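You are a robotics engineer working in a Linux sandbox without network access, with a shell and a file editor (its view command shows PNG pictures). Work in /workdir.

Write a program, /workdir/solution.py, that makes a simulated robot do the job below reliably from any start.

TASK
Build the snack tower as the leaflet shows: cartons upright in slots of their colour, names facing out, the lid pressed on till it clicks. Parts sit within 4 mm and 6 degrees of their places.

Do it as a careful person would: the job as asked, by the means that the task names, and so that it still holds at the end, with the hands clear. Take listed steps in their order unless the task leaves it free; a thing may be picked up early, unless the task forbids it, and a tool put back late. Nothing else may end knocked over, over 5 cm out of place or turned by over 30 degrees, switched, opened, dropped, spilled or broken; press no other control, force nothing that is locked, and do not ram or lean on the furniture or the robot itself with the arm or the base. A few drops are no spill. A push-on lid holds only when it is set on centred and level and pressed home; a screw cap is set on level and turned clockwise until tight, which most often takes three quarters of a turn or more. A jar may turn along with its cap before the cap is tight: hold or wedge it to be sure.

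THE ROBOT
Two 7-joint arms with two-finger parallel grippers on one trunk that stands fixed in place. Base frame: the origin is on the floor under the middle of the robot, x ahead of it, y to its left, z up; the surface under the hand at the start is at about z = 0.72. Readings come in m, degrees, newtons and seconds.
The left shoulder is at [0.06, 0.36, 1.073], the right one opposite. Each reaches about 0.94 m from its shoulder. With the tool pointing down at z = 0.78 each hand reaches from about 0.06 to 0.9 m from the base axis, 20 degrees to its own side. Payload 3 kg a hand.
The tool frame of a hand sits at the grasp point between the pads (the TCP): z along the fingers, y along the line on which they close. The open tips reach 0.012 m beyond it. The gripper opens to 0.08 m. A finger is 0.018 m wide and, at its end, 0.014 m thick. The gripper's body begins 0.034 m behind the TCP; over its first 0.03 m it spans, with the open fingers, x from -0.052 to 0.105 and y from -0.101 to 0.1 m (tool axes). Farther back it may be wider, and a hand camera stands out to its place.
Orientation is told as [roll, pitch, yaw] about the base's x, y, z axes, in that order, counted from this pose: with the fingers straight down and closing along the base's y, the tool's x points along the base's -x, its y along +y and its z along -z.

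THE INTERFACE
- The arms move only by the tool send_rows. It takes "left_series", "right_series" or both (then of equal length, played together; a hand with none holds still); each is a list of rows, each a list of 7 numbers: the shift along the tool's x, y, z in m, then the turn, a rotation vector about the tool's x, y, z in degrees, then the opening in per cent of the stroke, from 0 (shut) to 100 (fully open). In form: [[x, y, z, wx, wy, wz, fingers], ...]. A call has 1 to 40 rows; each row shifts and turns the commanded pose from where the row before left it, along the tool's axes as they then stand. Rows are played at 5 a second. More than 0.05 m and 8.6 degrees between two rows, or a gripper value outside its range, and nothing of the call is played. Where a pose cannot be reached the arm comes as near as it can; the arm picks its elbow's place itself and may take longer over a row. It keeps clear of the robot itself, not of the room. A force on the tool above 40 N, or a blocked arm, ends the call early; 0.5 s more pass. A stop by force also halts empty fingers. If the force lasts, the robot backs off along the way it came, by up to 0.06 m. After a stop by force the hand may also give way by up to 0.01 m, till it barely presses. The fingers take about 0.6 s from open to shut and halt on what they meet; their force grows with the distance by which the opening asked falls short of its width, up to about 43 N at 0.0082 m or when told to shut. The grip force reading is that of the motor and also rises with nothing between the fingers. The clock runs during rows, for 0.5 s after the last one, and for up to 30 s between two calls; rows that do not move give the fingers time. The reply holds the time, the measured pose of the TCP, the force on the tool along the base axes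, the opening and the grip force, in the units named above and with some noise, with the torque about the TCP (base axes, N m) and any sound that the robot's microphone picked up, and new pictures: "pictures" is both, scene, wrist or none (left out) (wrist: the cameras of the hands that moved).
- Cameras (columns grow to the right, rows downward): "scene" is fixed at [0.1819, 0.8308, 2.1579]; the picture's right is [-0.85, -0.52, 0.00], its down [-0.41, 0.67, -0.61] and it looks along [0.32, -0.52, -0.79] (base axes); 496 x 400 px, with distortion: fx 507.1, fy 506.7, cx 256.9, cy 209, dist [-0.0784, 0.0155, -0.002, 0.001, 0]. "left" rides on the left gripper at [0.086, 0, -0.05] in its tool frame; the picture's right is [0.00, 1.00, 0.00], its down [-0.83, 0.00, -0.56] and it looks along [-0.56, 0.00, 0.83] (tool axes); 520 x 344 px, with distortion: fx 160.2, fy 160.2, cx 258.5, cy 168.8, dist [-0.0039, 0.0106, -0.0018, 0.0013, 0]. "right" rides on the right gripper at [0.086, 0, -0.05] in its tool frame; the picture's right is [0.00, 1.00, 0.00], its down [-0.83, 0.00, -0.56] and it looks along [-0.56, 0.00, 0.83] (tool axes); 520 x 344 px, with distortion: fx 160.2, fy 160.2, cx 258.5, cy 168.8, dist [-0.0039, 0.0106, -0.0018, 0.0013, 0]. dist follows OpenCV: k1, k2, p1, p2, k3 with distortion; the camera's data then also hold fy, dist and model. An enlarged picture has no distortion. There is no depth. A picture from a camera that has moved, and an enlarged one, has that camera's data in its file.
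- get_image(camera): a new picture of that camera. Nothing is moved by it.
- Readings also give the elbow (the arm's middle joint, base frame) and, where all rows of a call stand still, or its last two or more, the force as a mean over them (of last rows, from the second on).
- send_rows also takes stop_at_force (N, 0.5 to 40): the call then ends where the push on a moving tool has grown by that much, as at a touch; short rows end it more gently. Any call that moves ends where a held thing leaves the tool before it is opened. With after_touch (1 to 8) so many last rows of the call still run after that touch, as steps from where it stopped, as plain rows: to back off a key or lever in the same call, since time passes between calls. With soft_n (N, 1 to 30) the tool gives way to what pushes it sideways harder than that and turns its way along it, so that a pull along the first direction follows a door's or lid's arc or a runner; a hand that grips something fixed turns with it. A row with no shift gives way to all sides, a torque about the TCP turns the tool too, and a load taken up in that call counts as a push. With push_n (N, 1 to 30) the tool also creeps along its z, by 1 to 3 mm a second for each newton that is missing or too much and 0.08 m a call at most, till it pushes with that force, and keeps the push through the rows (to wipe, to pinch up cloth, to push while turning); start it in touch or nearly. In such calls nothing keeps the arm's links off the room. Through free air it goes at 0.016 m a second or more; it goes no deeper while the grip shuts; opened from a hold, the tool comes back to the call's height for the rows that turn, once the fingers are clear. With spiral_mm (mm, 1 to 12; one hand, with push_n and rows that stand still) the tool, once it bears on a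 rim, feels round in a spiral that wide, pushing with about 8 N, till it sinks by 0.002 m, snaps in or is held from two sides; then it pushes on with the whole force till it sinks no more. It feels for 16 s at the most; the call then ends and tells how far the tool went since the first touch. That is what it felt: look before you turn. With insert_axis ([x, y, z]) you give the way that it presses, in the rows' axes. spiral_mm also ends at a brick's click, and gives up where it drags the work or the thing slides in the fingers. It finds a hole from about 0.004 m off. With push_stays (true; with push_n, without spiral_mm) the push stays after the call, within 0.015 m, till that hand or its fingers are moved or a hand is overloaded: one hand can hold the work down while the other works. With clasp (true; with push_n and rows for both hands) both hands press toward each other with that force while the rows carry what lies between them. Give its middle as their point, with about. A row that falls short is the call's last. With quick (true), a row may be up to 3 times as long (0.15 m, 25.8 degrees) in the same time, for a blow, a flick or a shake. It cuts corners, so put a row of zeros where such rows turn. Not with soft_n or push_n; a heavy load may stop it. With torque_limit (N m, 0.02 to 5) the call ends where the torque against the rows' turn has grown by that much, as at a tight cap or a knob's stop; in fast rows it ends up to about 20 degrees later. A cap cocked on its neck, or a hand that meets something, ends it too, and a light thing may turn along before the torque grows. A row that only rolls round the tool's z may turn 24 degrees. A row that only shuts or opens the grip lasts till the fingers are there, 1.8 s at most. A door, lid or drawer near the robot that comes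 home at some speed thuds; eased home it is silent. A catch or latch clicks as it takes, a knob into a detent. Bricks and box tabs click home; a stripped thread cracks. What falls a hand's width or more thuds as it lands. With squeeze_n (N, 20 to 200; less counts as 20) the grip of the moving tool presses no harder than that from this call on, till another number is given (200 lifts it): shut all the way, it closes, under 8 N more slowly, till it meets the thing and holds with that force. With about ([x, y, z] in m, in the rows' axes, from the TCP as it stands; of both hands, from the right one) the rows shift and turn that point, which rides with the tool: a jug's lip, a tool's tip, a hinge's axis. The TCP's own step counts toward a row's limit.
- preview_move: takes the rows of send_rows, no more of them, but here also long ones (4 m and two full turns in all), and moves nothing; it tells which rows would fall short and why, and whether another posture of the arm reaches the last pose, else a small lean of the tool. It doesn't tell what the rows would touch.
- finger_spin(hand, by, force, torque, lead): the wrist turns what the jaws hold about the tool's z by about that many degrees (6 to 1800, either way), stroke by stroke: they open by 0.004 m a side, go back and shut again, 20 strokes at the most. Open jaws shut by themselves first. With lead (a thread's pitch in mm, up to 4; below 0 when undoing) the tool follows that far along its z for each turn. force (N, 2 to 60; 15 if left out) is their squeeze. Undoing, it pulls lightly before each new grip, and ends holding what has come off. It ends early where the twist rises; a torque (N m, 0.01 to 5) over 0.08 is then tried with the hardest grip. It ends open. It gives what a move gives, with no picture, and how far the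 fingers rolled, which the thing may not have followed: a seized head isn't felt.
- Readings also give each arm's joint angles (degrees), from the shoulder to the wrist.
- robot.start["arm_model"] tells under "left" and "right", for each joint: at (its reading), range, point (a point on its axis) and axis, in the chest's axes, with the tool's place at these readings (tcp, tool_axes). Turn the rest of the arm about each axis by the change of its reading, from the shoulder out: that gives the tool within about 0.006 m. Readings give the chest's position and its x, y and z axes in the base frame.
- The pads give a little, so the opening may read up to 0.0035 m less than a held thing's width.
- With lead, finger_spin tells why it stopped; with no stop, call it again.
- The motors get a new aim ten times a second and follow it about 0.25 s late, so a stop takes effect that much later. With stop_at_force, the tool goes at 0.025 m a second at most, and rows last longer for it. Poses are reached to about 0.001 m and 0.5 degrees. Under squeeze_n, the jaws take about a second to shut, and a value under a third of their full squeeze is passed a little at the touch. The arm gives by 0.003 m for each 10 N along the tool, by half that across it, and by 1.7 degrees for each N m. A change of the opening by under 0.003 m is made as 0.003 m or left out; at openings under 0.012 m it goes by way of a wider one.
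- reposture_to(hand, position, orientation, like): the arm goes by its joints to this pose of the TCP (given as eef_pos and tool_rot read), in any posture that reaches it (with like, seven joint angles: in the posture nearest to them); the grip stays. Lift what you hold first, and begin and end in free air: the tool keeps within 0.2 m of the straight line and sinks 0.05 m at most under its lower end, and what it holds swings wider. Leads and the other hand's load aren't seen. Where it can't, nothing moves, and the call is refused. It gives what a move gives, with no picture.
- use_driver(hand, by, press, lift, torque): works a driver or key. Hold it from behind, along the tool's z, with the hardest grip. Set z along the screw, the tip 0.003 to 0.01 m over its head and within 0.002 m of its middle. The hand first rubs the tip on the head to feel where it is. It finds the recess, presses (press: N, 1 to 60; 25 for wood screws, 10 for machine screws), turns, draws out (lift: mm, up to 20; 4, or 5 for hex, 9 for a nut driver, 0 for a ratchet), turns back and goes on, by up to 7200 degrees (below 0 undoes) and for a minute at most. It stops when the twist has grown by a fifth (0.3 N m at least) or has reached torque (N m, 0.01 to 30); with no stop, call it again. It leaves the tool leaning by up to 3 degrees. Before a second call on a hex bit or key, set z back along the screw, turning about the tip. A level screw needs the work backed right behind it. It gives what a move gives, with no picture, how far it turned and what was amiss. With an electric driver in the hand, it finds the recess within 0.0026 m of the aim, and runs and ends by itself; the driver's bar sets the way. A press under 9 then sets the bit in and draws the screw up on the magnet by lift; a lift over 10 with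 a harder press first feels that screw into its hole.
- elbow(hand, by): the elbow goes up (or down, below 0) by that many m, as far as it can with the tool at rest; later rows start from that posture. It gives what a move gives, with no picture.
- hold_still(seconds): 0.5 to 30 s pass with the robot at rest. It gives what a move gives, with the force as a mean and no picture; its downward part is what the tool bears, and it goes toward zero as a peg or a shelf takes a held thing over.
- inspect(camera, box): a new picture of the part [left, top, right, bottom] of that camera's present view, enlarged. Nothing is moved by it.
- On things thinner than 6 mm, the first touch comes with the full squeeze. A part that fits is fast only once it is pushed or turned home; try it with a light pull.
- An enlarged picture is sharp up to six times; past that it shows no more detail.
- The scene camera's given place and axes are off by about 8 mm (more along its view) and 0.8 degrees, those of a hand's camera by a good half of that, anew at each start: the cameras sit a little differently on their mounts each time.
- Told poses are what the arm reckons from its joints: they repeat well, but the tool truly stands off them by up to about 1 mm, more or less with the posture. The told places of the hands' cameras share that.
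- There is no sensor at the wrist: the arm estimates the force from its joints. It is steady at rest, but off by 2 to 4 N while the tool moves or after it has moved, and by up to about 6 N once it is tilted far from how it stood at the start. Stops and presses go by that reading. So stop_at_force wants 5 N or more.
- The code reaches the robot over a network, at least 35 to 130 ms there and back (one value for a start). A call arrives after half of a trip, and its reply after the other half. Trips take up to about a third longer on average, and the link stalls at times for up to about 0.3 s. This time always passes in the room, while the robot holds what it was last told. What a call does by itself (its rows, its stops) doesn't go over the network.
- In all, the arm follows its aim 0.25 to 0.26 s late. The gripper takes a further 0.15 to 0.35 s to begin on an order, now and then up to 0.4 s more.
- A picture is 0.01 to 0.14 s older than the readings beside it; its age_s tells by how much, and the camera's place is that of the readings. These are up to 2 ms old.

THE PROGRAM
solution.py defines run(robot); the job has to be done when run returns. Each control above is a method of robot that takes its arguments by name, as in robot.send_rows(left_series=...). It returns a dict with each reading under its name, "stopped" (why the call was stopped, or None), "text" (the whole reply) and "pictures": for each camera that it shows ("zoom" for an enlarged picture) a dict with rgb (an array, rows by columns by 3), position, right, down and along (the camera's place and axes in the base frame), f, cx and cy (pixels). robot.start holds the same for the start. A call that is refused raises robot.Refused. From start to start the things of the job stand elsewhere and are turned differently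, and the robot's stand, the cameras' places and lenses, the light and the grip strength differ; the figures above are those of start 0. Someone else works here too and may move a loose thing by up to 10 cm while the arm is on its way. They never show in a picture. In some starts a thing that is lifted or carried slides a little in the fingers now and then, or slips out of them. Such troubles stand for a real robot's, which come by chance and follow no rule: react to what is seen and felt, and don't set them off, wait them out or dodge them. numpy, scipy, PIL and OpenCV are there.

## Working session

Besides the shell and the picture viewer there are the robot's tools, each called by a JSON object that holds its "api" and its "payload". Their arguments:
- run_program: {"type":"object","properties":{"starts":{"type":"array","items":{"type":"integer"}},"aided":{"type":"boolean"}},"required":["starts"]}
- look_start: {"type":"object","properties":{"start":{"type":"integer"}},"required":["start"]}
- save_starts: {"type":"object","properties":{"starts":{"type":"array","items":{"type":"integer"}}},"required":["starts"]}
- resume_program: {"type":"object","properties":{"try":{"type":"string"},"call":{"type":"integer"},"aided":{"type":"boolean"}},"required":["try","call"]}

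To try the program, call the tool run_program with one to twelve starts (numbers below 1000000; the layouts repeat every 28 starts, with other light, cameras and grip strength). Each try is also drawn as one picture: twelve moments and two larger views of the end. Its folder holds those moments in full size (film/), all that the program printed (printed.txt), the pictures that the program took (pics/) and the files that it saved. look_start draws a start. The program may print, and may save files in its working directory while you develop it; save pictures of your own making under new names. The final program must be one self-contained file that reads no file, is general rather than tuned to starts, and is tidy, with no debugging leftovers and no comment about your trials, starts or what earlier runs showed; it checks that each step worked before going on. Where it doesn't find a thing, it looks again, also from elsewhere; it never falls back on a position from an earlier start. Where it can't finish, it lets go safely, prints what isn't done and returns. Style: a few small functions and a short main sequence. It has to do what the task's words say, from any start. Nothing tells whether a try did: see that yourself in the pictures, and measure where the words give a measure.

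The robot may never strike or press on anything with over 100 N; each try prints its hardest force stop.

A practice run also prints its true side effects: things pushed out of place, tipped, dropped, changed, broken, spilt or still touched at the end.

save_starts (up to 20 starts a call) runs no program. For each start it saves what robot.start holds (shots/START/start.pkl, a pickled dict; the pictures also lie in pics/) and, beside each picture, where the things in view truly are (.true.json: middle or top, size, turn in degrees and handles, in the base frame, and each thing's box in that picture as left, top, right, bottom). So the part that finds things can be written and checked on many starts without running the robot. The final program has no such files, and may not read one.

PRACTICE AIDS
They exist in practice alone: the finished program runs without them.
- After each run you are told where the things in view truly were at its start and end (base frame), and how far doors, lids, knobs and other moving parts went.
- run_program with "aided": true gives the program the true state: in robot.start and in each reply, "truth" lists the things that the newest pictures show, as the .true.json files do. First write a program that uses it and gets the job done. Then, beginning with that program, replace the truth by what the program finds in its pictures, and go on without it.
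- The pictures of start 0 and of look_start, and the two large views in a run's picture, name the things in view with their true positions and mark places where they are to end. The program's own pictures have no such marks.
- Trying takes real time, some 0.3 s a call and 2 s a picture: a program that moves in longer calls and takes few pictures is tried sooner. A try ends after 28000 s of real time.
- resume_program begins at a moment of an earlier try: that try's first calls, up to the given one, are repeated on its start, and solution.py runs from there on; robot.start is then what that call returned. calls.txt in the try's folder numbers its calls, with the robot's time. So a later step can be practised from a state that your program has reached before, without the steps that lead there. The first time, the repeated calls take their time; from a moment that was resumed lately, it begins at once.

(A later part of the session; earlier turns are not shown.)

```bash
cd /workdir && cat src/50_plan.py && cat dev/trace.py dev/ed.py dev/lg.sh
```

```text
# ---------------------------------------------------------------- planning

PICK_PLAY, RELEASE_PLAY = 0.011, 0.006  # how much wider than the part the fingers open
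DETOUR = 5.0  # the cost of setting a part down on the way
ORDER = ["large tier", *STEPS]
TIER_RIM = np.vstack([ring(0.092, 0.01)[::2, 0], [(x, -0.111, 0.01) for x in np.linspace(-0.028, 0.028, 5)]])
Move = namedtuple("Move", "cost part grip end seat", defaults=[None] * 4)
NO_MOVE = Move(np.inf)


def grip_table(rows):
    return np.rec.array([(side, *row) for side in SIDES.values() for row in rows],
                        [("side", int), ("hold", float, (4, 4)), ("width", float), ("cost", float)])


@cache
def grips(kind):
    """Ways to hold a standing part squarely: the arm's side, the tool's pose in the part's frame, ..."""
    height, widths, most = GRIPS[kind]
    return grip_table([(frame(z=height, yaw=turn, pitch=tilt) @ DOWN, width, (tilt / 22) ** 2)
                       for turn, width in widths.items() for tilt in range(-most, most + 1, 10)])


@cache
def skew_grips(kind):
    """Ways to take a box by its corners: good for lifting it out of a tight place, not for putting it in."""
    width, depth, _, _ = SHAPES[kind][0]
    return grip_table([(frame(x=shift, z=GRIPS[kind][0], yaw=turn + skew, pitch=tilt) @ DOWN,
                        abs(frame(yaw=turn + skew)[:2, 1]) @ [width, depth],
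                        2 + (tilt / 35) ** 2 + (skew / 20) ** 2 + 60 * abs(shift))
                       for turn, skew, tilt in product(range(0, 360, 90), range(-30, 31, 5), range(-55, 56, 5))
                       for shift in ((0,) if turn % 180 or width == depth else (-0.01, 0, 0.01))])


def best_move(part, ends, solids, seat=None, extra=0, skew=False):
    """The cheapest way to bring the part to one of the end poses."""
    ways = (skew_grips if skew else grips)(part.kind)
    take = efforts(ways, [part.pose], PICK_PLAY, solids)[0]
    best = np.argsort(take)[:max(np.isfinite(take).sum(), 1)][:16 if skew else 120]
    costs = take[best] + efforts(ways[best], ends, RELEASE_PLAY, solids) + np.reshape(extra, (-1, 1))
    end, way = np.unravel_index(costs.argmin(), costs.shape)
    return Move(costs.min(), part, ways[best[way]], ends[end], seat)


def cheapest(moves):
    return min(moves, key=lambda move: move.cost, default=NO_MOVE)


def alike(kind, pose):
    """The poses in which a part fills a seat equally well."""
    count = SYMMETRY.get(kind, 1)
    return [pose @ frame(yaw=360 * i / count) for i in range(count)]


def tower(base):
    """The parts of the finished tower on a large tier at this pose."""
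    parts = [Part("large tier", base)]
    for kind, (holder, seats, _) in STEPS.items():
        under = next(part for part in parts if part.kind == holder)
        parts += [Part(kind, under.pose @ seat) for seat in seats]
    return parts


class Scene:
    """What stands where, and the moves that lead from there to the tower."""

    def __init__(self, parts):
        self.parts = parts
        self.ground = cv2.convexHull(np.float32([part.pose[:2, 3] for part in parts if part.kind in ORDER]))

    def solids(self, *but):
        return solids_of(self.parts, *but) + [(frame(), (4, 4, 0, TABLE))]

    def one(self, kind):
        return next(part for part in self.parts if part.kind == kind)

    def loose(self, kinds=STEPS):
        return [part for part in self.parts if part.kind in kinds and part.seat is None]

    def built(self):
        return [part for part in self.parts if part.seat is not None or part.kind == "large tier"]

    def open_seats(self, kind):
        holder, seats, _ = STEPS[kind]
        taken = [part.seat for part in self.parts if part.kind == kind]
        return {i: self.one(holder).pose @ seat for i, seat in enumerate(seats) if i not in taken}

    def outlook(self, kind, base, *but):
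        """The solids as they will stand when this kind's time comes, and each grip's cost at each of its seats."""
        earlier, plan = ORDER[:ORDER.index(kind)], tower(base)
        solids = (self.solids(*but, *[part for part in self.parts if part.kind in [*earlier, kind]])
                  + solids_of(part for part in plan if part.kind in earlier))
        seats = [part for part in plan if part.kind == kind]
        return solids, np.array([efforts(grips(kind), alike(kind, seat.pose), RELEASE_PLAY,
                                         solids + solids_of(seats, seat)).min(0) for seat in seats])

    def onward(self, kind, poses, base):
        """For each pose of a loose part, the cost of going from there into each seat when its time comes."""
        solids, give = self.outlook(kind, base)
        return (efforts(grips(kind), poses, PICK_PLAY, solids)[:, None] + give).min(-1)

    def free_places(self, part, keep_clear):
        """A few poses among the parts on the table with room for this one and the fingers."""
        cells = AREA[::5, ::5].reshape(-1, 3)
        cells = cells[[cv2.pointPolygonTest(self.ground, tuple(cell[:2]), True) > -0.01 for cell in cells]]
        room = distance(cells + 0.015 * UP, solids_of(self.parts, part) + keep_clear) - SHAPES[part.kind][0][0] / 2
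        worth = np.minimum(room, 0.05) - 0.05 * np.linalg.norm(cells - part.pose[:3, 3], axis=1)
        spots = []
        for i in np.argsort(-worth):
            if room[i] > 0.012 and len(spots) < 8 and all(np.linalg.norm(cells[i] - s) > 0.05 for s in spots):
                spots.append(cells[i])
        return [frame(*spot, yaw) for spot in spots for yaw in range(0, 360, 30 if part.kind in CARTONS else 120)]

    def aside(self, part, seat=None, base=None, keep_clear=()):
        """The move to a free place from which the part can later go into the seat, or into any."""
        base = self.one("large tier").pose if base is None else base
        ends = self.free_places(part, [(base, (0.24, None, 0, 1)), *keep_clear])
        if not ends or part.kind == "topper":
            return NO_MOVE
        later = np.minimum(self.onward(part.kind, ends, base), 2 * DETOUR)
        later = later.mean(1) / 2 if seat is None else later[:, seat]
        return cheapest(best_move(part, ends, self.solids(part), None, later, skew)
                        for skew in {False, part.kind in (*CARTONS, "column")})

    def unblock(self, part):
        """The move that sets aside one of the neighbours which make the part hard to take."""
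        near = [other for other in self.loose() if other is not part and apart(other.pose, part.pose)[0] < 0.16]
        ways = grips(part.kind)
        now = efforts(ways, [part.pose], PICK_PLAY, self.solids(part))
        guilty = [other for other in near
                  if (efforts(ways, [part.pose], PICK_PLAY, self.solids(part, other)) < now - DETOUR).any()]
        return cheapest(self.aside(other, keep_clear=[(part.pose, (0.2, None, 0, 1))]) for other in guilty or near)

    def next_move(self, kind):
        """The move to make now for this step: into a seat if it can be, else one that prepares it."""
        parts, seats = self.loose([kind]), self.open_seats(kind)
        direct = {(part, i): best_move(part, alike(kind, seat), self.solids(part), i)
                  for part in parts for i, seat in seats.items()}
        pairs = min((list(zip(order, seats)) for order in permutations(parts)),
                    key=lambda pairs: sum(min(direct[pair].cost, DETOUR + 2) for pair in pairs))
        move = cheapest(direct[pair] for pair in pairs)
        if move.cost > DETOUR:
            detour = cheapest(self.aside(part, i) for part, i in pairs)
            if detour.cost > DETOUR:
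                other = cheapest(map(self.unblock, parts))
                detour = cheapest([detour, other._replace(cost=other.cost + DETOUR)])
            move = move if move.cost < detour.cost + DETOUR / 2 else detour
        return move

    def rescue(self, kind):
        """The move for a part of a later step that the growing tower would shut in, if there is one."""
        base = self.one("large tier").pose
        for part in self.loose(ORDER[ORDER.index(kind) + 1:]):
            if apart(part.pose, base)[0] < 0.22:
                now, later = [efforts(grips(part.kind), [part.pose], PICK_PLAY, solids).min()
                              for solids in (self.solids(part), self.outlook(part.kind, base, *self.loose())[0])]
                if later > max(now + 1, DETOUR - 1) and (move := self.aside(part)).cost < 2 * DETOUR:
                    return move
        return None

    def hardship(self, base, bound=np.inf):
        """The cost of the hardest seat of a tower on a large tier at this pose."""
        worst = 0
        for kind in ("green", "purple", "topper", "yellow", "column"):
            solids, give = self.outlook(kind, base, *self.loose())
            if kind == "topper":
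                give = (give + efforts(grips(kind), [self.one(kind).pose], PICK_PLAY, solids)) / 2
            worst = max(worst, 2 * give.min(1).max())
            if worst >= bound:
                break
        return worst

    def tier_move(self):
        """The slide of the large tier that brings all seats in reach, if one is needed, and what is in its way."""
        tier = self.one("large tier")
        best, in_way, options = Move(self.hardship(tier.pose)), [], []
        for x, y, turn in product(np.arange(-6, 1) * 0.015, np.arange(-2, 3) * 0.02, range(-60, 61, 20)):
            cost = 2.5 + np.hypot(x, y) / 0.05 + abs(turn) / 60
            if cost < best.cost:
                path = np.array([frame(t * x, t * y) @ tier.pose @ frame(yaw=t * turn) for t in (0.35, 0.7, 1)])
                hit = [part for part in self.parts if part is not tier and apart(part.pose, path[-1])[0] < 0.36
                       and distance(apply(path, TIER_RIM), part.solids()).min() < 0.006]
                if all(part.kind in ORDER[:-1] for part in hit):
                    options.append((cost + 2 * len(hit), path[-1], hit))
        for cost, end, hit in sorted(options, key=lambda option: option[0]):
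            if cost + 0.5 < best.cost and (cost := cost + self.hardship(end, best.cost - cost)) < best.cost:
                move = best_move(tier, [end], self.solids(tier, *hit))
                if cost + move.cost / 2 < best.cost:
                    best, in_way = move._replace(cost=cost + move.cost / 2), hit
        return best, in_way




# ======== development logger
import pickle, time, traceback
_F=open('log.txt','w');_V=[];_T={};_R=[None]
_KIND={'large':'large tier','yellow':'yellow','green':'green','gold':'column','small':'small tier','purple':'purple','round':'lid','pink':'topper'}
def _log(*a): print('%6.1f'%_R[0].clock,*a,file=_F,flush=True)
def _p(P):
    t=np.degrees(np.arccos(np.clip(abs(P[2,2]),0,1)))
    return '(%.4f %.4f %.4f y%.1f t%.1f)'%(*P[:3,3],yaw_of(P),t)
def _d(a,b):
    s=inv(a)@b;return '[%.1f %.1f %.1f | %.1f %.1f %.1f]'%(*(s[:3,3]*1000),*Rotation.from_matrix(s[:3,:3]).as_rotvec(degrees=True))
class _Robot:
    def __init__(s,r): s.r=r;s.start=r.start;s.clock=0;s.truth=None;s.n=0;s.seen=[];s.pos={n:np.zeros(3) for n in SIDES}
    def __getattr__(s,k):
        def call(**kw):
            r=getattr(s.r,k)(**kw);s.clock=r.get('clock',s.clock);s.n+=1
            s.pos={n:r.get(n+'_eef_pos',s.pos[n]) for n in SIDES}
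            if r.get('truth'):
                s.truth=r['truth'];job=_T.get('job')
                for t in s.truth:
                    if t['name'].split()[0] not in _KIND: continue
                    c=np.array(t['centre']);old=[o for n,o in s.seen if n==t['name']]
                    if not old or min(np.linalg.norm(c-o) for o in old)>.004:
                        s.seen.append((t['name'],c))
                        if s.n>18 and min(np.linalg.norm(np.array(r.get(n+'_eef_pos',s.pos[n]))-c) for n in SIDES)>.1 and c[2]<.765:
                            _log('MOVED call',s.n,t['name'],t['centre'],t['yaw'],'tilt',t.get('tilt'))
            if k=='elbow': _log('    elbow',kw['hand'],r[kw['hand']+'_elbow'],r[kw['hand']+'_joint angles'])
            if k=='send_rows':
                n='left' if 'left_series' in kw else 'right'
                if r['stopped'] or r.get('heard') or abs(np.array(r[n+'_ft_force'])).max()>6: _log('    !call',s.n,n,'stopped:',r['stopped'],'heard:',r.get('heard'),'F',r[n+'_ft_force'],r[n+'_eef_pos'],'gap',r[n+'_finger_gap'])
            return r
        return call
_look=Arm.look
def _look2(self,*a,**k):
    v=_look(self,*a,**k);v.n=len(_V)
    _V.append(dict(arm=self.name,rgb=v.rgb.astype(np.uint8),told=v.told,focal=v.focal,middle=v.middle,tool=self.pose(),gap=self.gap(),mount=self.mount,truth=_R[0].truth,call=_R[0].n,
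        parts=[(p.kind,p.pose,p.seat) for p in _T['job'].scene.parts] if _T['job'].scene else []))
    _log('  view',v.n,'call',_R[0].n,self.name,_p(self.pose()@DOWN),'gap',self.gap(),'elb %.0f'%(1000*np.linalg.norm(posture(self.side,self.pose())[1]-self.reply[self.name+'_elbow'])),'aimerr',_d(self.aim,self.pose()));return v
Arm.look=_look2
def _err(part):
    tr=''
    if _R[0].truth and part.kind in ORDER:
        c=apply(part.pose,np.array([[0,-.009*(part.kind=='large tier'),(SHAPES[part.kind][-1][3] if part.kind!='topper' else .109)/2]]))[0]
        T=[t for t in _R[0].truth if _KIND.get(t['name'].split()[0])==part.kind]
        if T: t=min(T,key=lambda t:np.linalg.norm(t['centre']-c));tr='ERR %s yaw %.0f tilt %s'%(((c-t['centre'])*1000).round(1),wrap(yaw_of(part.pose)-t['yaw']),t.get('tilt'))
    return tr
_fit=fit
def fit(views,part,others,*a,**k):
    before=part.pose;r=_fit(views,part,others,*a,**k);who=traceback.extract_stack(limit=2)[0].name
    if who=='check_around' and not r<.4 or len(views)>3 and r>.6 and who in('find','confirm'): return r
    _log('    fit',who,part.kind,'%.2f'%r,_d(before,part.pose),_err(part));return r
def _wrap(name):
    f=getattr(Job,name)
    def g(self,*a,**k):
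        _T['job']=self;m=[x for x in a if isinstance(x,Move) and x.part]
        _log(name,*(['%s cost %.1f side %d tilt %.0f w%.0f'%(m[0].part.kind,m[0].cost,m[0].grip.side,np.degrees(np.arccos(min(1,-m[0].grip.hold[2,2]))),m[0].grip.width*1000),_p(m[0].part.pose),'->',m[0].seat,_p(m[0].end)] if m and name in('take','slide_tier') else []),'call',_R[0].n)
        try: return f(self,*a,**k)
        except (Surprise,Stuck) as e:
            if not getattr(e,'told',0): e.told=1;_log('RAISED',type(e).__name__,e)
            raise
    setattr(Job,name,g)
for _n in 'first_survey survey take slide_tier put_in put_down study press recover withdraw'.split(): _wrap(_n)
_ml=Job.measure_load
def _ml2(self,arm,*a,**k):
    h=arm.hold;v=_ml(self,arm,*a,**k);part=arm.load;P=arm.pose()@inv(arm.hold)
    _log('    hold change',_d(inv(h),inv(arm.hold)),_err(Part(part.kind,P)));return v
Job.measure_load=_ml2
_run=run
def run(robot):
    _R[0]=_Robot(robot);t=time.time()
    try: _run(_R[0])
    except Exception: _log(traceback.format_exc());print(traceback.format_exc()[-600:])
    print('real %.0fs cpu %.0fs views %d'%(time.time()-t,time.process_time(),len(_V)))
    for v in _V: v['rgb']=cv2.imencode('.jpg',v['rgb'],[1,97,cv2.IMWRITE_JPEG_SAMPLING_FACTOR,cv2.IMWRITE_JPEG_SAMPLING_FACTOR_444])[1]
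    pickle.dump(dict(views=_V,grey={a.name:a.grey for a in _T['job'].arms.values()},mount={a.name:a.mount for a in _T['job'].arms.values()}),open('log.pkl','wb'))
def sub(f,a,b):
    f='/workdir/'+f;s=open(f).read();assert s.count(a)==1,(f,a,s.count(a));open(f,'w').write(s.replace(a,b))
def between(f,a,b,new):
    f='/workdir/'+f;s=open(f).read();i=s.index(a);j=s.index(b,i+1) if b else len(s);open(f,'w').write(s[:i]+new+s[j:])
G,V,F,R,A,P,J,T=['src/10_geometry.py','src/20_vision.py','src/25_find.py','src/30_reach.py','src/40_arm.py','src/50_plan.py','src/60_job.py','dev/trace.py']
#!/bin/bash
# compact log between two times: lg.sh run t0 t1
awk -v a=$2 -v b=$3 '$1>=a&&$1<=b' /workdir/runs/$1/log.txt | grep -v 'view .* 1.0[34].*gap 0.0[78]\|MOVED.*0\.[89][0-9]*\]\|^ *[0-9.]* put_in\| elbow ' | sed 's/ aimerr.*//; s/stopped in row \([0-9]*\) ([a-z]* hand): \(.\{22\}\).*heard/row \1 \2 heard/; s/^ *\([0-9]*\)\.[0-9] */\1 /; s/ tilt 0$//; s/hold change/hold/; s/fit //; s/heard: None //;s/stopped: //' | cut -c1-${4:-125} | awk '/ view /{printf "%s v%s c%s e%s ",$1,$3,$5,$NF;next}{$1="";print}'
```

```bash
cd /workdir && cat src/60_job.py
```

```text
# ---------------------------------------------------------------- the job

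HOVER = 0.045
OVERVIEW = [(0.52, 0.28, 0), (0.6, 0.06, 0), (0.75, 0.08, -150), (0.8, 0.3, -180)]  # x, y, yaw of the left hand
ANYTHING = [(frame(), (4, 4, 0, 0.99))]  # the space in which things on the table may be
IN_HAND = np.array([0.005, 0.001, 0.005, 0.01, 0.12, 0.04])
IN_SEAT = np.array([0.002, 0.002, 0.0005, 0.02, 0.02, 0.08])


class Surprise(Exception):
    """Things are not as they were last seen."""


class Stuck(Exception):
    """The job can't go on."""


class Job:
    def __init__(self, robot):
        self.arms = {side: Arm(robot, name) for name, side in SIDES.items()}
        self.scene = None

    def call_up(self, side):
        """The arm of that side, with the other one out of its way."""
        other = self.arms[-side]
        if apart(other.aim, other.home)[0] > 0.02:
            other.travel(other.home, self.scene.solids() if self.scene else ANYTHING)
        return self.arms[side]

    # ------------------------------------------------------------ looking

    def overview(self, shift=0.0):
        views = []
        for side in sorted(self.arms, key=lambda side: -apart(self.arms[side].aim, self.arms[side].home)[0]):
            arm = self.call_up(side)
            arm.opening = 0.08
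            for x, y, yaw in OVERVIEW:
                arm.travel(frame(x - abs(shift) / 2, side * (y + shift), 1.04, side * yaw) @ DOWN, ANYTHING)
                views.append(arm.look())
            arm.grey = table_grey(views[-len(OVERVIEW):]) if arm.grey is None else arm.grey
        return views

    def calibrate(self, views):
        """Finds the large tier, and by it how the cameras truly sit."""
        arms = list(self.arms.values())
        for tier, _ in candidates(views, "large tier", 5, []):
            if fit(views, tier, [], scope=0.008, arms=arms) > 0.45:
                return tier
            for arm in arms:
                arm.mount = np.eye(4)
        return None

    def first_survey(self):
        views, parts = [], []
        for shift in (0, 0.08, -0.08):
            views += self.overview(shift)
            if parts or (parts := [tier] if (tier := self.calibrate(views)) else []):
                if not complete(views, parts):
                    break
        else:
            raise Stuck("not found: " + ", ".join(complete(views, parts) if parts else ["large tier"]))
        self.scene = Scene(parts)
        tier = self.scene.one("large tier")
        parts.append(Part("stand", raised(self.scene.one("topper").pose, -0.006)))
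        for side in (views[-1].arm.side, -views[-1].arm.side):
            arm = self.call_up(side)
            for yaw in (-140, -60, 20):
                pose = frame(*tier.pose[:2, 3], 0.94, side * yaw) @ DOWN @ frame(x=-0.03)
                pose = within_reach(side, [pose], 0.01)[0]
                if clearance(side, pose[None], arm.balls(), self.scene.solids())[0] > 0.02:
                    arm.travel(pose, self.scene.solids())
                    views.append(arm.look())
        if fit(views, tier, solids_of(parts, tier), arms=list(self.arms.values())) < 0.6:
            self.survey()
        else:
            face_bow(views, tier, solids_of(parts, tier))
            self.update(views)

    def update(self, views):
        """Measures every part anew, and searches for those that have left their places; names the missing."""
        scene, parts = self.scene, self.scene.parts
        parts[:] = [part for part in parts if part.kind not in ORDER or self.confirm(views, part)]
        missing = complete(views, parts)
        for part in scene.loose(CARTONS):
            read_name(views, part, solids_of(parts))
        return missing

    def survey(self):
        views = []
        for shift in (0, 0.08, -0.08):
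            views += self.overview(shift)
            if not (missing := self.update(views)):
                return
        raise Stuck("not found: " + ", ".join(missing))

    def confirm(self, views, part, least=0.5):
        """Whether the part is still about where it was; if so, its pose is refined."""
        trial = copy(part)
        share = fit(views, trial, solids_of(self.scene.parts, part), LEANING if part.kind == "topper" else ON_TABLE)
        if share > 0.5:
            change = trial.pose @ inv(part.pose)
            for moved in self.scene.built() if part in self.scene.built() else [part]:
                moved.pose = change @ moved.pose
        return not share <= least

    def check_around(self, view, *but):
        """Raises Surprise if a part near the hand is not where it was."""
        for part in self.scene.loose(ORDER):
            if part not in but and apart(part.pose, view.told)[0] < 0.33:
                if fit([view], Part(part.kind, part.pose), solids_of(self.scene.parts, part), ON_TABLE / 5, 0.002) < 0.25:
                    raise Surprise(f"a {part.kind} is not where it was")

    def vantage(self, arm, poses, points):
        """Of the poses that the arm can take, the first from which it sees most of the points."""
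        poses = np.array(poses)
        solids = self.scene.solids(arm.load)
        free = np.isfinite(strain(arm.side, poses)) & (clearance(arm.side, poses, arm.balls(), solids) > 0.012)
        seen = []
        for pose in poses:
            load = Part(arm.load.kind, pose @ inv(arm.hold)).solids() if arm.load else []
            seen.append(arm.view_from(pose).shows(points, solids + load).mean())
        return poses[np.argmax(free * (1 + np.minimum(seen, 0.8 * np.max(seen * free))))]

    def study(self, part):
        """Reads a carton's faces from close by."""
        width, depth, _, height = SHAPES[part.kind][0]
        face = np.array(list(product((-0.3 * width, 0.3 * width), [-depth / 2], (0.25 * height, 0.6 * height))))
        for turn in (0, 180) * 2:
            side = 1 if part.pose[1, 3] > -0.05 else -1
            arm, pose = self.call_up(side), part.pose @ frame(yaw=turn)
            poses = [pose @ frame(x, -out, z, 90 + yaw) @ DOWN for z in (0.14, 0.18, 0.24) for out in (0.03, 0.08)
                     for x in (0, -0.05, 0.05) for yaw in (0, 50, -50)]
            arm.travel(self.vantage(arm, poses, apply(pose, face)), self.scene.solids())
            view = arm.look()
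            if not self.confirm([view], part):
                raise Surprise(f"a {part.kind} is not where it was")
            if read_name([view], part, self.scene.solids()):
                return
        raise Stuck(f"the name on a {part.kind} carton can't be read")

    # ------------------------------------------------------------ handling

    def reach_for(self, move):
        """Comes over the part, measures it once more and goes down around it."""
        arm, part = self.call_up(move.grip.side), move.part
        arm.opening = move.grip.width + PICK_PLAY * (part.kind != "large tier")
        arm.travel(raised(part.pose @ move.grip.hold, HOVER), self.scene.solids())
        view = arm.look()
        if not self.confirm([view], part):
            raise Surprise(f"the {part.kind} is not where it was")
        self.check_around(view, part)
        goal = part.pose @ move.grip.hold
        arm.slide(raised(goal, HOVER))
        if not arm.slide(goal, 0.005, stop_at_force=9):
            arm.slide(raised(arm.aim, HOVER))
            raise Surprise(f"the hand met something on its way to the {part.kind}")
        return arm

    def slide_tier(self, move):
        """Spreads the fingers in the large tier's socket and draws it over the table."""
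        arm, tier = self.reach_for(move), move.part
        arm.fingers(0.012, squeeze_n=200)
        arm.slide(move.end @ move.grip.hold, 0.005, stop_at_force=25)
        arm.fingers(0)
        tier.pose = upright(arm.pose() @ inv(move.grip.hold), TABLE)
        arm.slide(raised(arm.aim, 0.09))
        if not fit([arm.look()], tier, solids_of(self.scene.parts, tier), scope=0.007) > 0.6:
            raise Surprise("the large tier did not follow")

    def take(self, move):
        arm, part = self.reach_for(move), move.part
        arm.fingers(0, squeeze_n=20 if part.kind in CARTONS else 200)
        arm.load, arm.hold, arm.holds_seen = part, move.grip.hold, [move.grip.hold]
        if not arm.holds():
            raise Surprise(f"the fingers missed the {part.kind}")
        if part.kind in CARTONS:  # they give in the grip
            sizes, across = np.array(part.shapes[0]), abs(arm.hold[:2, 1])
            sizes[:2] -= across * (across @ sizes[:2] - arm.gap() + 0.0005)
            part.shapes = [sizes]
        return arm

    def measure_load(self, arm, slack=IN_HAND):
        """Looks how the part sits in the fingers, and goes by the median of the last three findings."""
        part, view = arm.load, arm.look()
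        if not arm.holds():
            raise Surprise(f"the {part.kind} slipped out")
        if fit([view], part, solids_of(self.scene.parts, part), slack, pivot=arm.pose()) > 0.5:
            arm.holds_seen.append(inv(part.pose) @ arm.pose())
            shifts = [change_of(arm.hold @ inv(hold)) for hold in arm.holds_seen[-3:]]
            arm.hold = inv(nudge(np.median(shifts, 0))) @ arm.hold
        part.pose = arm.pose() @ inv(arm.hold)
        return view

    def put_down(self, arm, move):
        """Stands the part on the table."""
        arm.travel(raised(move.end @ arm.hold, 0.025), self.scene.solids(arm.load))
        self.check_around(self.measure_load(arm), move.part)
        end = upright(move.end @ move.grip.hold @ inv(arm.hold), TABLE)
        arm.slide(raised(end @ arm.hold, 0.02))
        arm.slide(raised(end @ arm.hold, -0.0005), 0.004, stop_at_force=7)
        self.let_go(arm, move.grip.width + PICK_PLAY)
        move.part.pose = upright(move.part.pose, TABLE)
        stands = self.confirm([arm.look()], move.part)
        move.part.shapes = SHAPES[move.part.kind]
        if not stands:
            raise Surprise(f"the {move.part.kind} does not stand where it was set down")

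    def put_in(self, arm, move):
        """Sets the part into its seat in the tower."""
        part, scene = move.part, self.scene
        holder_kind, _, depth = STEPS[part.kind]
        holder = scene.one(holder_kind)
        seat = inv(holder.pose) @ move.end
        high = raised(move.end @ arm.hold, SHAPES[part.kind][0][3] + 0.008 if part.kind in CARTONS else depth + 0.035)
        poses = [frame(yaw=turn) @ frame(x=out) @ frame(yaw=-turn) @ raised(high, rise) for out in (0, 0.09, 0.13)
                 for rise in (0, 0.03) for turn in range(0, 360, 30) if out or not turn]
        points = apply(holder.pose, outline(holder)[0][:, 0])
        first = self.vantage(arm, poses, points) if part.kind in ("small tier", "lid") else high
        arm.travel(first, scene.solids(part))
        for look in range(6):
            view = self.measure_load(arm)
            if (look == 0 or part.kind not in ("small tier", "lid")) and not self.confirm([view], holder, 0 if look else 0.35):
                raise Surprise(f"the {holder_kind} is not where it was")
            goal = holder.pose @ seat @ arm.hold
            arm.travel(raised(goal, max(arm.aim[2, 3] - goal[2, 3], depth + 0.008)), scene.solids(part))
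            arm.slide(raised(goal, depth + (0.015 if look == 0 else 0.005)), 0.005, stop_at_force=9)
            if look > 0:
                arm.slide(raised(goal, {"lid": 0.001, "topper": -0.002}.get(part.kind, 0)), 0.003, stop_at_force=7)
                if arm.pose()[2, 3] - goal[2, 3] < 0.005:
                    break
                arm.slide(raised(arm.aim, 0.006))
        else:
            raise Surprise(f"the {part.kind} did not go in")
        if part.kind == "lid":
            self.press(arm, goal)
        self.let_go(arm, move.grip.width + RELEASE_PLAY)
        part.pose, part.seat = holder.pose @ seat, move.seat
        share = fit([arm.look()], part, solids_of(scene.parts, part), IN_SEAT)
        off, angle = apart(holder.pose @ seat, part.pose)
        part.pose, part.shapes = holder.pose @ seat, SHAPES[part.kind]
        if share < 0.4 or off > 0.005 or angle > 6:
            raise Surprise(f"the {part.kind} does not sit right")

    def press(self, arm, goal):
        """Presses the lid harder and harder till it clicks."""
        rest = arm.force()
        for depth in np.arange(0, 0.016, 0.001):
            arm.play([raised(goal, -depth)] * 2)
            if arm.heard or arm.force() - rest > 31:
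                break
        arm.slide(goal)
        if not arm.heard:
            raise Stuck("the lid did not click")

    def let_go(self, arm, opening):
        arm.load.pose = arm.pose() @ inv(arm.hold)
        arm.load = None
        arm.fingers(opening)
        arm.slide(raised(arm.aim, HOVER), 0.01)

    def carry_out(self, move):
        if move.cost == np.inf:
            raise Stuck("no way to grip the next part")
        arm = self.take(move)
        (self.put_down if move.seat is None else self.put_in)(arm, move)

    # ------------------------------------------------------------ the steps

    def place_tier(self):
        move, in_way = self.scene.tier_move()
        for part in in_way:
            self.carry_out(self.scene.aside(part, None, move.end, move.part.solids()))
        if move.part:
            self.slide_tier(move)

    def fill(self, kind):
        while self.scene.open_seats(kind):
            for part in self.scene.loose([kind]):
                if not part.read:
                    self.study(part)
            self.carry_out(self.scene.rescue(kind) or self.scene.next_move(kind))

    def recover(self):
        for arm in self.arms.values():
            if arm.load and arm.holds():
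                raise Stuck("still holding " + arm.load.kind)
            arm.load = None
        self.survey()

    def withdraw(self):
        for arm in self.arms.values():
            arm.travel(arm.home, self.scene.solids() if self.scene else ANYTHING)


def run(robot):
    job = Job(robot)
    try:
        job.first_survey()
        for _ in range(6):
            try:
                if len(job.scene.built()) == 1:
                    job.place_tier()
                for kind in STEPS:
                    job.fill(kind)
                print("The tower is built.")
                break
            except Surprise as surprise:
                print(surprise)
                job.recover()
    except Stuck as reason:
        print("Not done:", reason)
    job.withdraw()
```

```bash
cd /workdir && ls runs | tail -40 | tr '\n' ' '; echo; cat dev/common.py dev/lv.py dev/crop.py dev/t_share2.py dev/plan_test.py; ls runs/016_start1 2>/dev/null
```

```text
002_start0 003_start0 004_start0 005_start0 006_start4 007_start1 008_start4 009_start1 009_start10 009_start11 009_start12 009_start13 009_start2 009_start3 009_start5 009_start6 009_start7 009_start8 009_start9 010_start8 011_start12 012_start12 013_start12 014_start12 015_start12 016_start1 016_start2 016_start3 016_start5 016_start6 016_start7 017_start1 018_start1 019_start1 020_start3 
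import pickle,glob,sys,time
for f in sorted(glob.glob('/workdir/src/[1-5]*.py')): exec(compile(open(f).read(),f,'exec'))
KIND={'large':'large tier','yellow':'yellow','green':'green','gold':'column','small':'small tier','purple':'purple','round':'lid','pink':'topper'}
STARTS=[1,2,3,5,6,7,8,9,10,11,12,13]
class FakeArm:
    def __init__(s,n): s.name=n;s.mount=np.eye(4);s.side=SIDES[n];s.grey=np.ones(3)
def true_parts(T):
    P=[]
    for t in T:
        k=KIND.get(t['name'].split()[0])
        if not k: continue
        p=frame(*t['centre'][:2],t['centre'][2]-t['size'][2]/2 if t['centre'][2]>0.775 else TABLE,t['yaw'])
        if k=='large tier': p=p@frame(y=0.009)
        P.append(Part(k,p))
    return P
def load(s):
    D=pickle.load(open(f'/workdir/runs/009_start{s}/log.pkl','rb'))
    arms={n:FakeArm(n) for n in SIDES}
    V=[View(arms[l['hand']],l['pic'],l['tool'],0.08) for l in D['log']]
    return arms,[v for v,l in zip(V,D['log']) if l['tag']=='survey'],[v for v,l in zip(V,D['log']) if l['tag']=='tier'],true_parts(D['truth']),D
def overlay(view,parts,scale=2,others=None):
    im=cv2.resize(view.rgb[...,::-1].astype(np.uint8),None,fx=scale,fy=scale,interpolation=cv2.INTER_CUBIC)
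    for p in parts:
        if p.kind=='leaflet': continue
        S=apply(p.pose,outline(p,(inv(p.pose)@view.camera())[:3,3])[0][:,0])
        S=S[view.shows(S,solids_of(parts) if others is None else others+p.solids())]
        for u in view.project(S): cv2.circle(im,tuple(np.round((u+.5)*scale-.5).astype(int)),1,(0,0,255),-1)
    return im
COL={'yellow':(0,200,255),'green':(0,140,0),'purple':(200,60,160),'column':(0,120,180),'topper':(150,100,255),'rack':(0,0,255)}
def draw(parts,scale=620,label=''):
    im=np.full((int(.62*scale),int(.92*scale),3),255,np.uint8)
    for p in parts:
        for pose,(w,d,b,t) in p.solids():
            X=np.array([(i*w/2,j*d/2,z) for i in(1,-1) for j in(1,-1) for z in(b,t)]) if d else ring(w/2,t)[:,0]
            X=apply(pose,X);U=cv2.convexHull(np.int32(np.c_[(.37-X[:,1])*scale,(1.05-X[:,0])*scale]))
            cv2.polylines(im,[U],True,COL.get(p.kind,(90,90,90)),2 if p.seat is None else 1)
    cv2.putText(im,label,(5,20),0,.6,(0,0,0),1);cv2.rectangle(im,(0,0),im.shape[1::-1],(0,0,0),2)
    return im
# load logged views
from common import *
def logged(run):
    D=pickle.load(open(f'/workdir/runs/{run}/log.pkl','rb'))
    arms={n:FakeArm(n) for n in SIDES}
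    for n in arms: arms[n].mount=D['mount'][n];arms[n].grey=D['grey'][n]
    V=[]
    for v in D['views']:
        t=v['told'];rgb=cv2.imdecode(v['rgb'],1)
        pic=dict(rgb=rgb,f=v['focal'],cx=v['middle'][0],cy=v['middle'][1],position=t[:3,3],right=t[:3,0],down=t[:3,1],along=t[:3,2])
        w=View(arms[v['arm']],pic,v['tool'],v['gap']);w.tool=v['tool'];w.gap=v['gap'];w.truth=v['truth'];w.call=v['call']
        w.parts=[]
        for k,p,s in v['parts']:
            q=Part(k,p);q.seat=s;w.parts.append(q)
        V.append(w)
    return V
if __name__=='__main__':
    V=logged(sys.argv[1]);sc=float(sys.argv[2]);ims=[]
    for i in sys.argv[3:]:
        v=V[int(i)];im=overlay(v,v.parts,sc);cv2.putText(im,i,(5,20),0,.7,(255,0,0),2);ims.append(im)
    n=1 if len(ims)==1 else 2
    while len(ims)%n: ims.append(ims[0]*0)
    cv2.imwrite('/workdir/o.png',np.vstack([np.hstack(ims[i:i+n]) for i in range(0,len(ims),n)]))
from lv import *
# crop.py scale w h cols run:view[:cx:cy] ...
sc,w,h,n=float(sys.argv[1]),int(sys.argv[2]),int(sys.argv[3]),int(sys.argv[4]);ims=[];C={}
for a in sys.argv[5:]:
    r,i,*c=a.split(':');V=C.get(r) or C.setdefault(r,logged(r));v=V[int(i)];c=[int(x) for x in c] or [260,170]
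    im=overlay(v,v.parts,sc);x0=int(np.clip(c[0]-w/2,0,520-w)*sc);y0=int(np.clip(c[1]-h/2,0,347-h)*sc)
    im=im[y0:y0+int(h*sc),x0:x0+int(w*sc)].copy();cv2.putText(im,r[4:]+':'+i,(5,15),0,.5,(255,0,0),2);ims.append(im)
while len(ims)%n: ims.append(ims[0]*0)
cv2.imwrite('/workdir/o.png',np.vstack([np.hstack(ims[i:i+n]) for i in range(0,len(ims),n)]))
import common,re,lv
from lv import *
cases=[]
rng=np.random.default_rng(0)
for r in ['015_start12']+['016_start%d'%s for s in(1,2,3,5,6,7)]:
    V=logged(r);L=open(f'/workdir/runs/{r}/log.txt').read().split('\n')
    for i,l in enumerate(L):
        m=re.search(r' take (\w+( tier)?) .*?\((\S+) (\S+) ',l)
        if m and m[1]!='topper':
            v=V[int(next(re.search(r'view (\d+)',x)[1] for x in L[i:] if ' view ' in x))]
            p=min([p for p in v.parts if p.kind==m[1]],key=lambda p:np.hypot(p.pose[0,3]-float(m[3]),p.pose[1,3]-float(m[4])))
            t=min([t for t in true_parts(v.truth) if t.kind==p.kind],key=lambda t:apart(t.pose,p.pose)[0])
            cases.append((r,v,p,t))
src=open('/workdir/src/20_vision.py').read();src=src[src.index('def nearest_edges'):]

s=src.replace('25 + view','60 + view').replace('here - 0.025','here - 0.018').replace("    return share","""    good=abs(miss - rows @ step) < 1.5*scale;R=rows[:,slack>0]/scale[:,None]
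    R=R/np.linalg.norm(R,axis=1,keepdims=True)
    import scipy.linalg
    return good.mean(),scipy.linalg.eigh(R[good].T@R[good]+1e-1*np.eye(3),R.T@R+1e-1*np.eye(3),eigvals_only=True)[0]""").replace("return np.nan","return np.nan,np.nan")
exec(s,common.__dict__)
def fill(v,q,o):
    col,h,pat=MARKS[q.kind][2][0];w,d=pat[0][1][:2];d=d or w*.7;w=min(w,d) if not pat[0][1][1] else w
    pts=np.array([(x*w,y*d,SHAPES[q.kind][0][3]) for x in np.linspace(-.42,.42,7) for y in np.linspace(-.35,.35,4)])
    P=apply(q.pose,pts);sh=v.shows(P,o+q.solids());return v.sample(v.project(P),v.mask(col))[sh].mean() if sh.any() else np.nan
pos=[];neg=[]
for r,v,p,t in cases:
    o=solids_of(v.parts,p);q=Part(p.kind,p.pose);pos.append((*common.fit([v],q,o),fill(v,q,o),p.kind))
    for k in range(6):
        a=rng.uniform(0,6.3);d=rng.uniform(.008,.06);q=Part(p.kind,frame(d*np.cos(a),d*np.sin(a))@p.pose@frame(yaw=rng.uniform(-20,20)*(k%2)))
        sh=common.fit([v],q,o)
        if np.linalg.norm((q.pose-t.pose)[:2,3])>.004 and sh[0]==sh[0]: neg.append((*sh,fill(v,q,o),p.kind,np.linalg.norm((q.pose-t.pose)[:2,3])*1000))
f=lambda x:'%.2f/%.2f/%.2f %s'%(*x[:3],x[3][0])+('%.0f'%x[4] if len(x)>4 else '')
for j in range(3): print('pos low',j,[f(x) for x in sorted(pos,key=lambda x:x[j])[:7]])
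print(len(neg))
for j in range(2): print('neg high',j,[f(x) for x in sorted(neg,key=lambda x:-x[j])[:14]])
print([f(x) for x in neg if x[0]>.55 and x[1]>.25 and x[2]>.7])
exec(open('/workdir/dev/common.py').read())
W=pickle.load(open('dev/worlds.pkl','rb'))
def say(m):
    t=np.degrees(np.arccos(-m.grip.hold[2,2]));sk=wrap(yaw_of(m.grip.hold@DOWN),90) if m.part.kind in CARTONS else 0
    return '%s%s%s:%s%.0f%s/%.1f'%(m.part.kind[0],'>' if m.seat is not None else '-ASIDE',m.seat if m.seat is not None else '','l' if m.grip.side>0 else 'r',t,'s%.0f'%sk if abs(sk)>3 else '',m.cost)
def sim(parts):
    t=time.time();sc=Scene(parts);o=[];tier=sc.one('large tier')
    m,hit=sc.tier_move()
    o.append('x%.3f y%.3f yaw%.0f now %.1f'%(*tier.pose[:2,3],yaw_of(tier.pose),sc.hardship(tier.pose)))
    if m.part:
        o.append('DRAG %s %.0f c%.1f then %.1f'%(((m.end-tier.pose)[:2,3]*1000).round(),wrap(yaw_of(m.end)-yaw_of(tier.pose)),m.cost,sc.hardship(m.end)))
        for p in hit:
            a=sc.aside(p,None,m.end,keep_clear=tier.solids())
            if a.cost==np.inf: o.append('FAIL hit');break
            p.pose=a.end;o.append(say(a))
        tier.pose=m.end
    o.append('(%.0fs)'%(time.time()-t))
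    for k in STEPS:
        for n in range(12):
            if not sc.open_seats(k): break
            m=sc.rescue(k)
            if m: o.append('RESCUE')
            m=m or sc.next_move(k)
            if m.cost==np.inf: return o+['FAIL',k]
            m.part.pose,m.part.seat=m.end,m.seat
            if m.seat is None or m.cost>2.5: o.append(say(m))
        else: return o+['FAIL LOOP',k]
    return o+['(%.0fs)'%(time.time()-t)]
if __name__=='__main__':
  for s in map(int,sys.argv[1:]):
    print(s,*sim([Part(k,p) for k,p in W[s]]),flush=True)
calls.txt
film
film.png
log.pkl
log.txt
pics
printed.txt
solution.py
```

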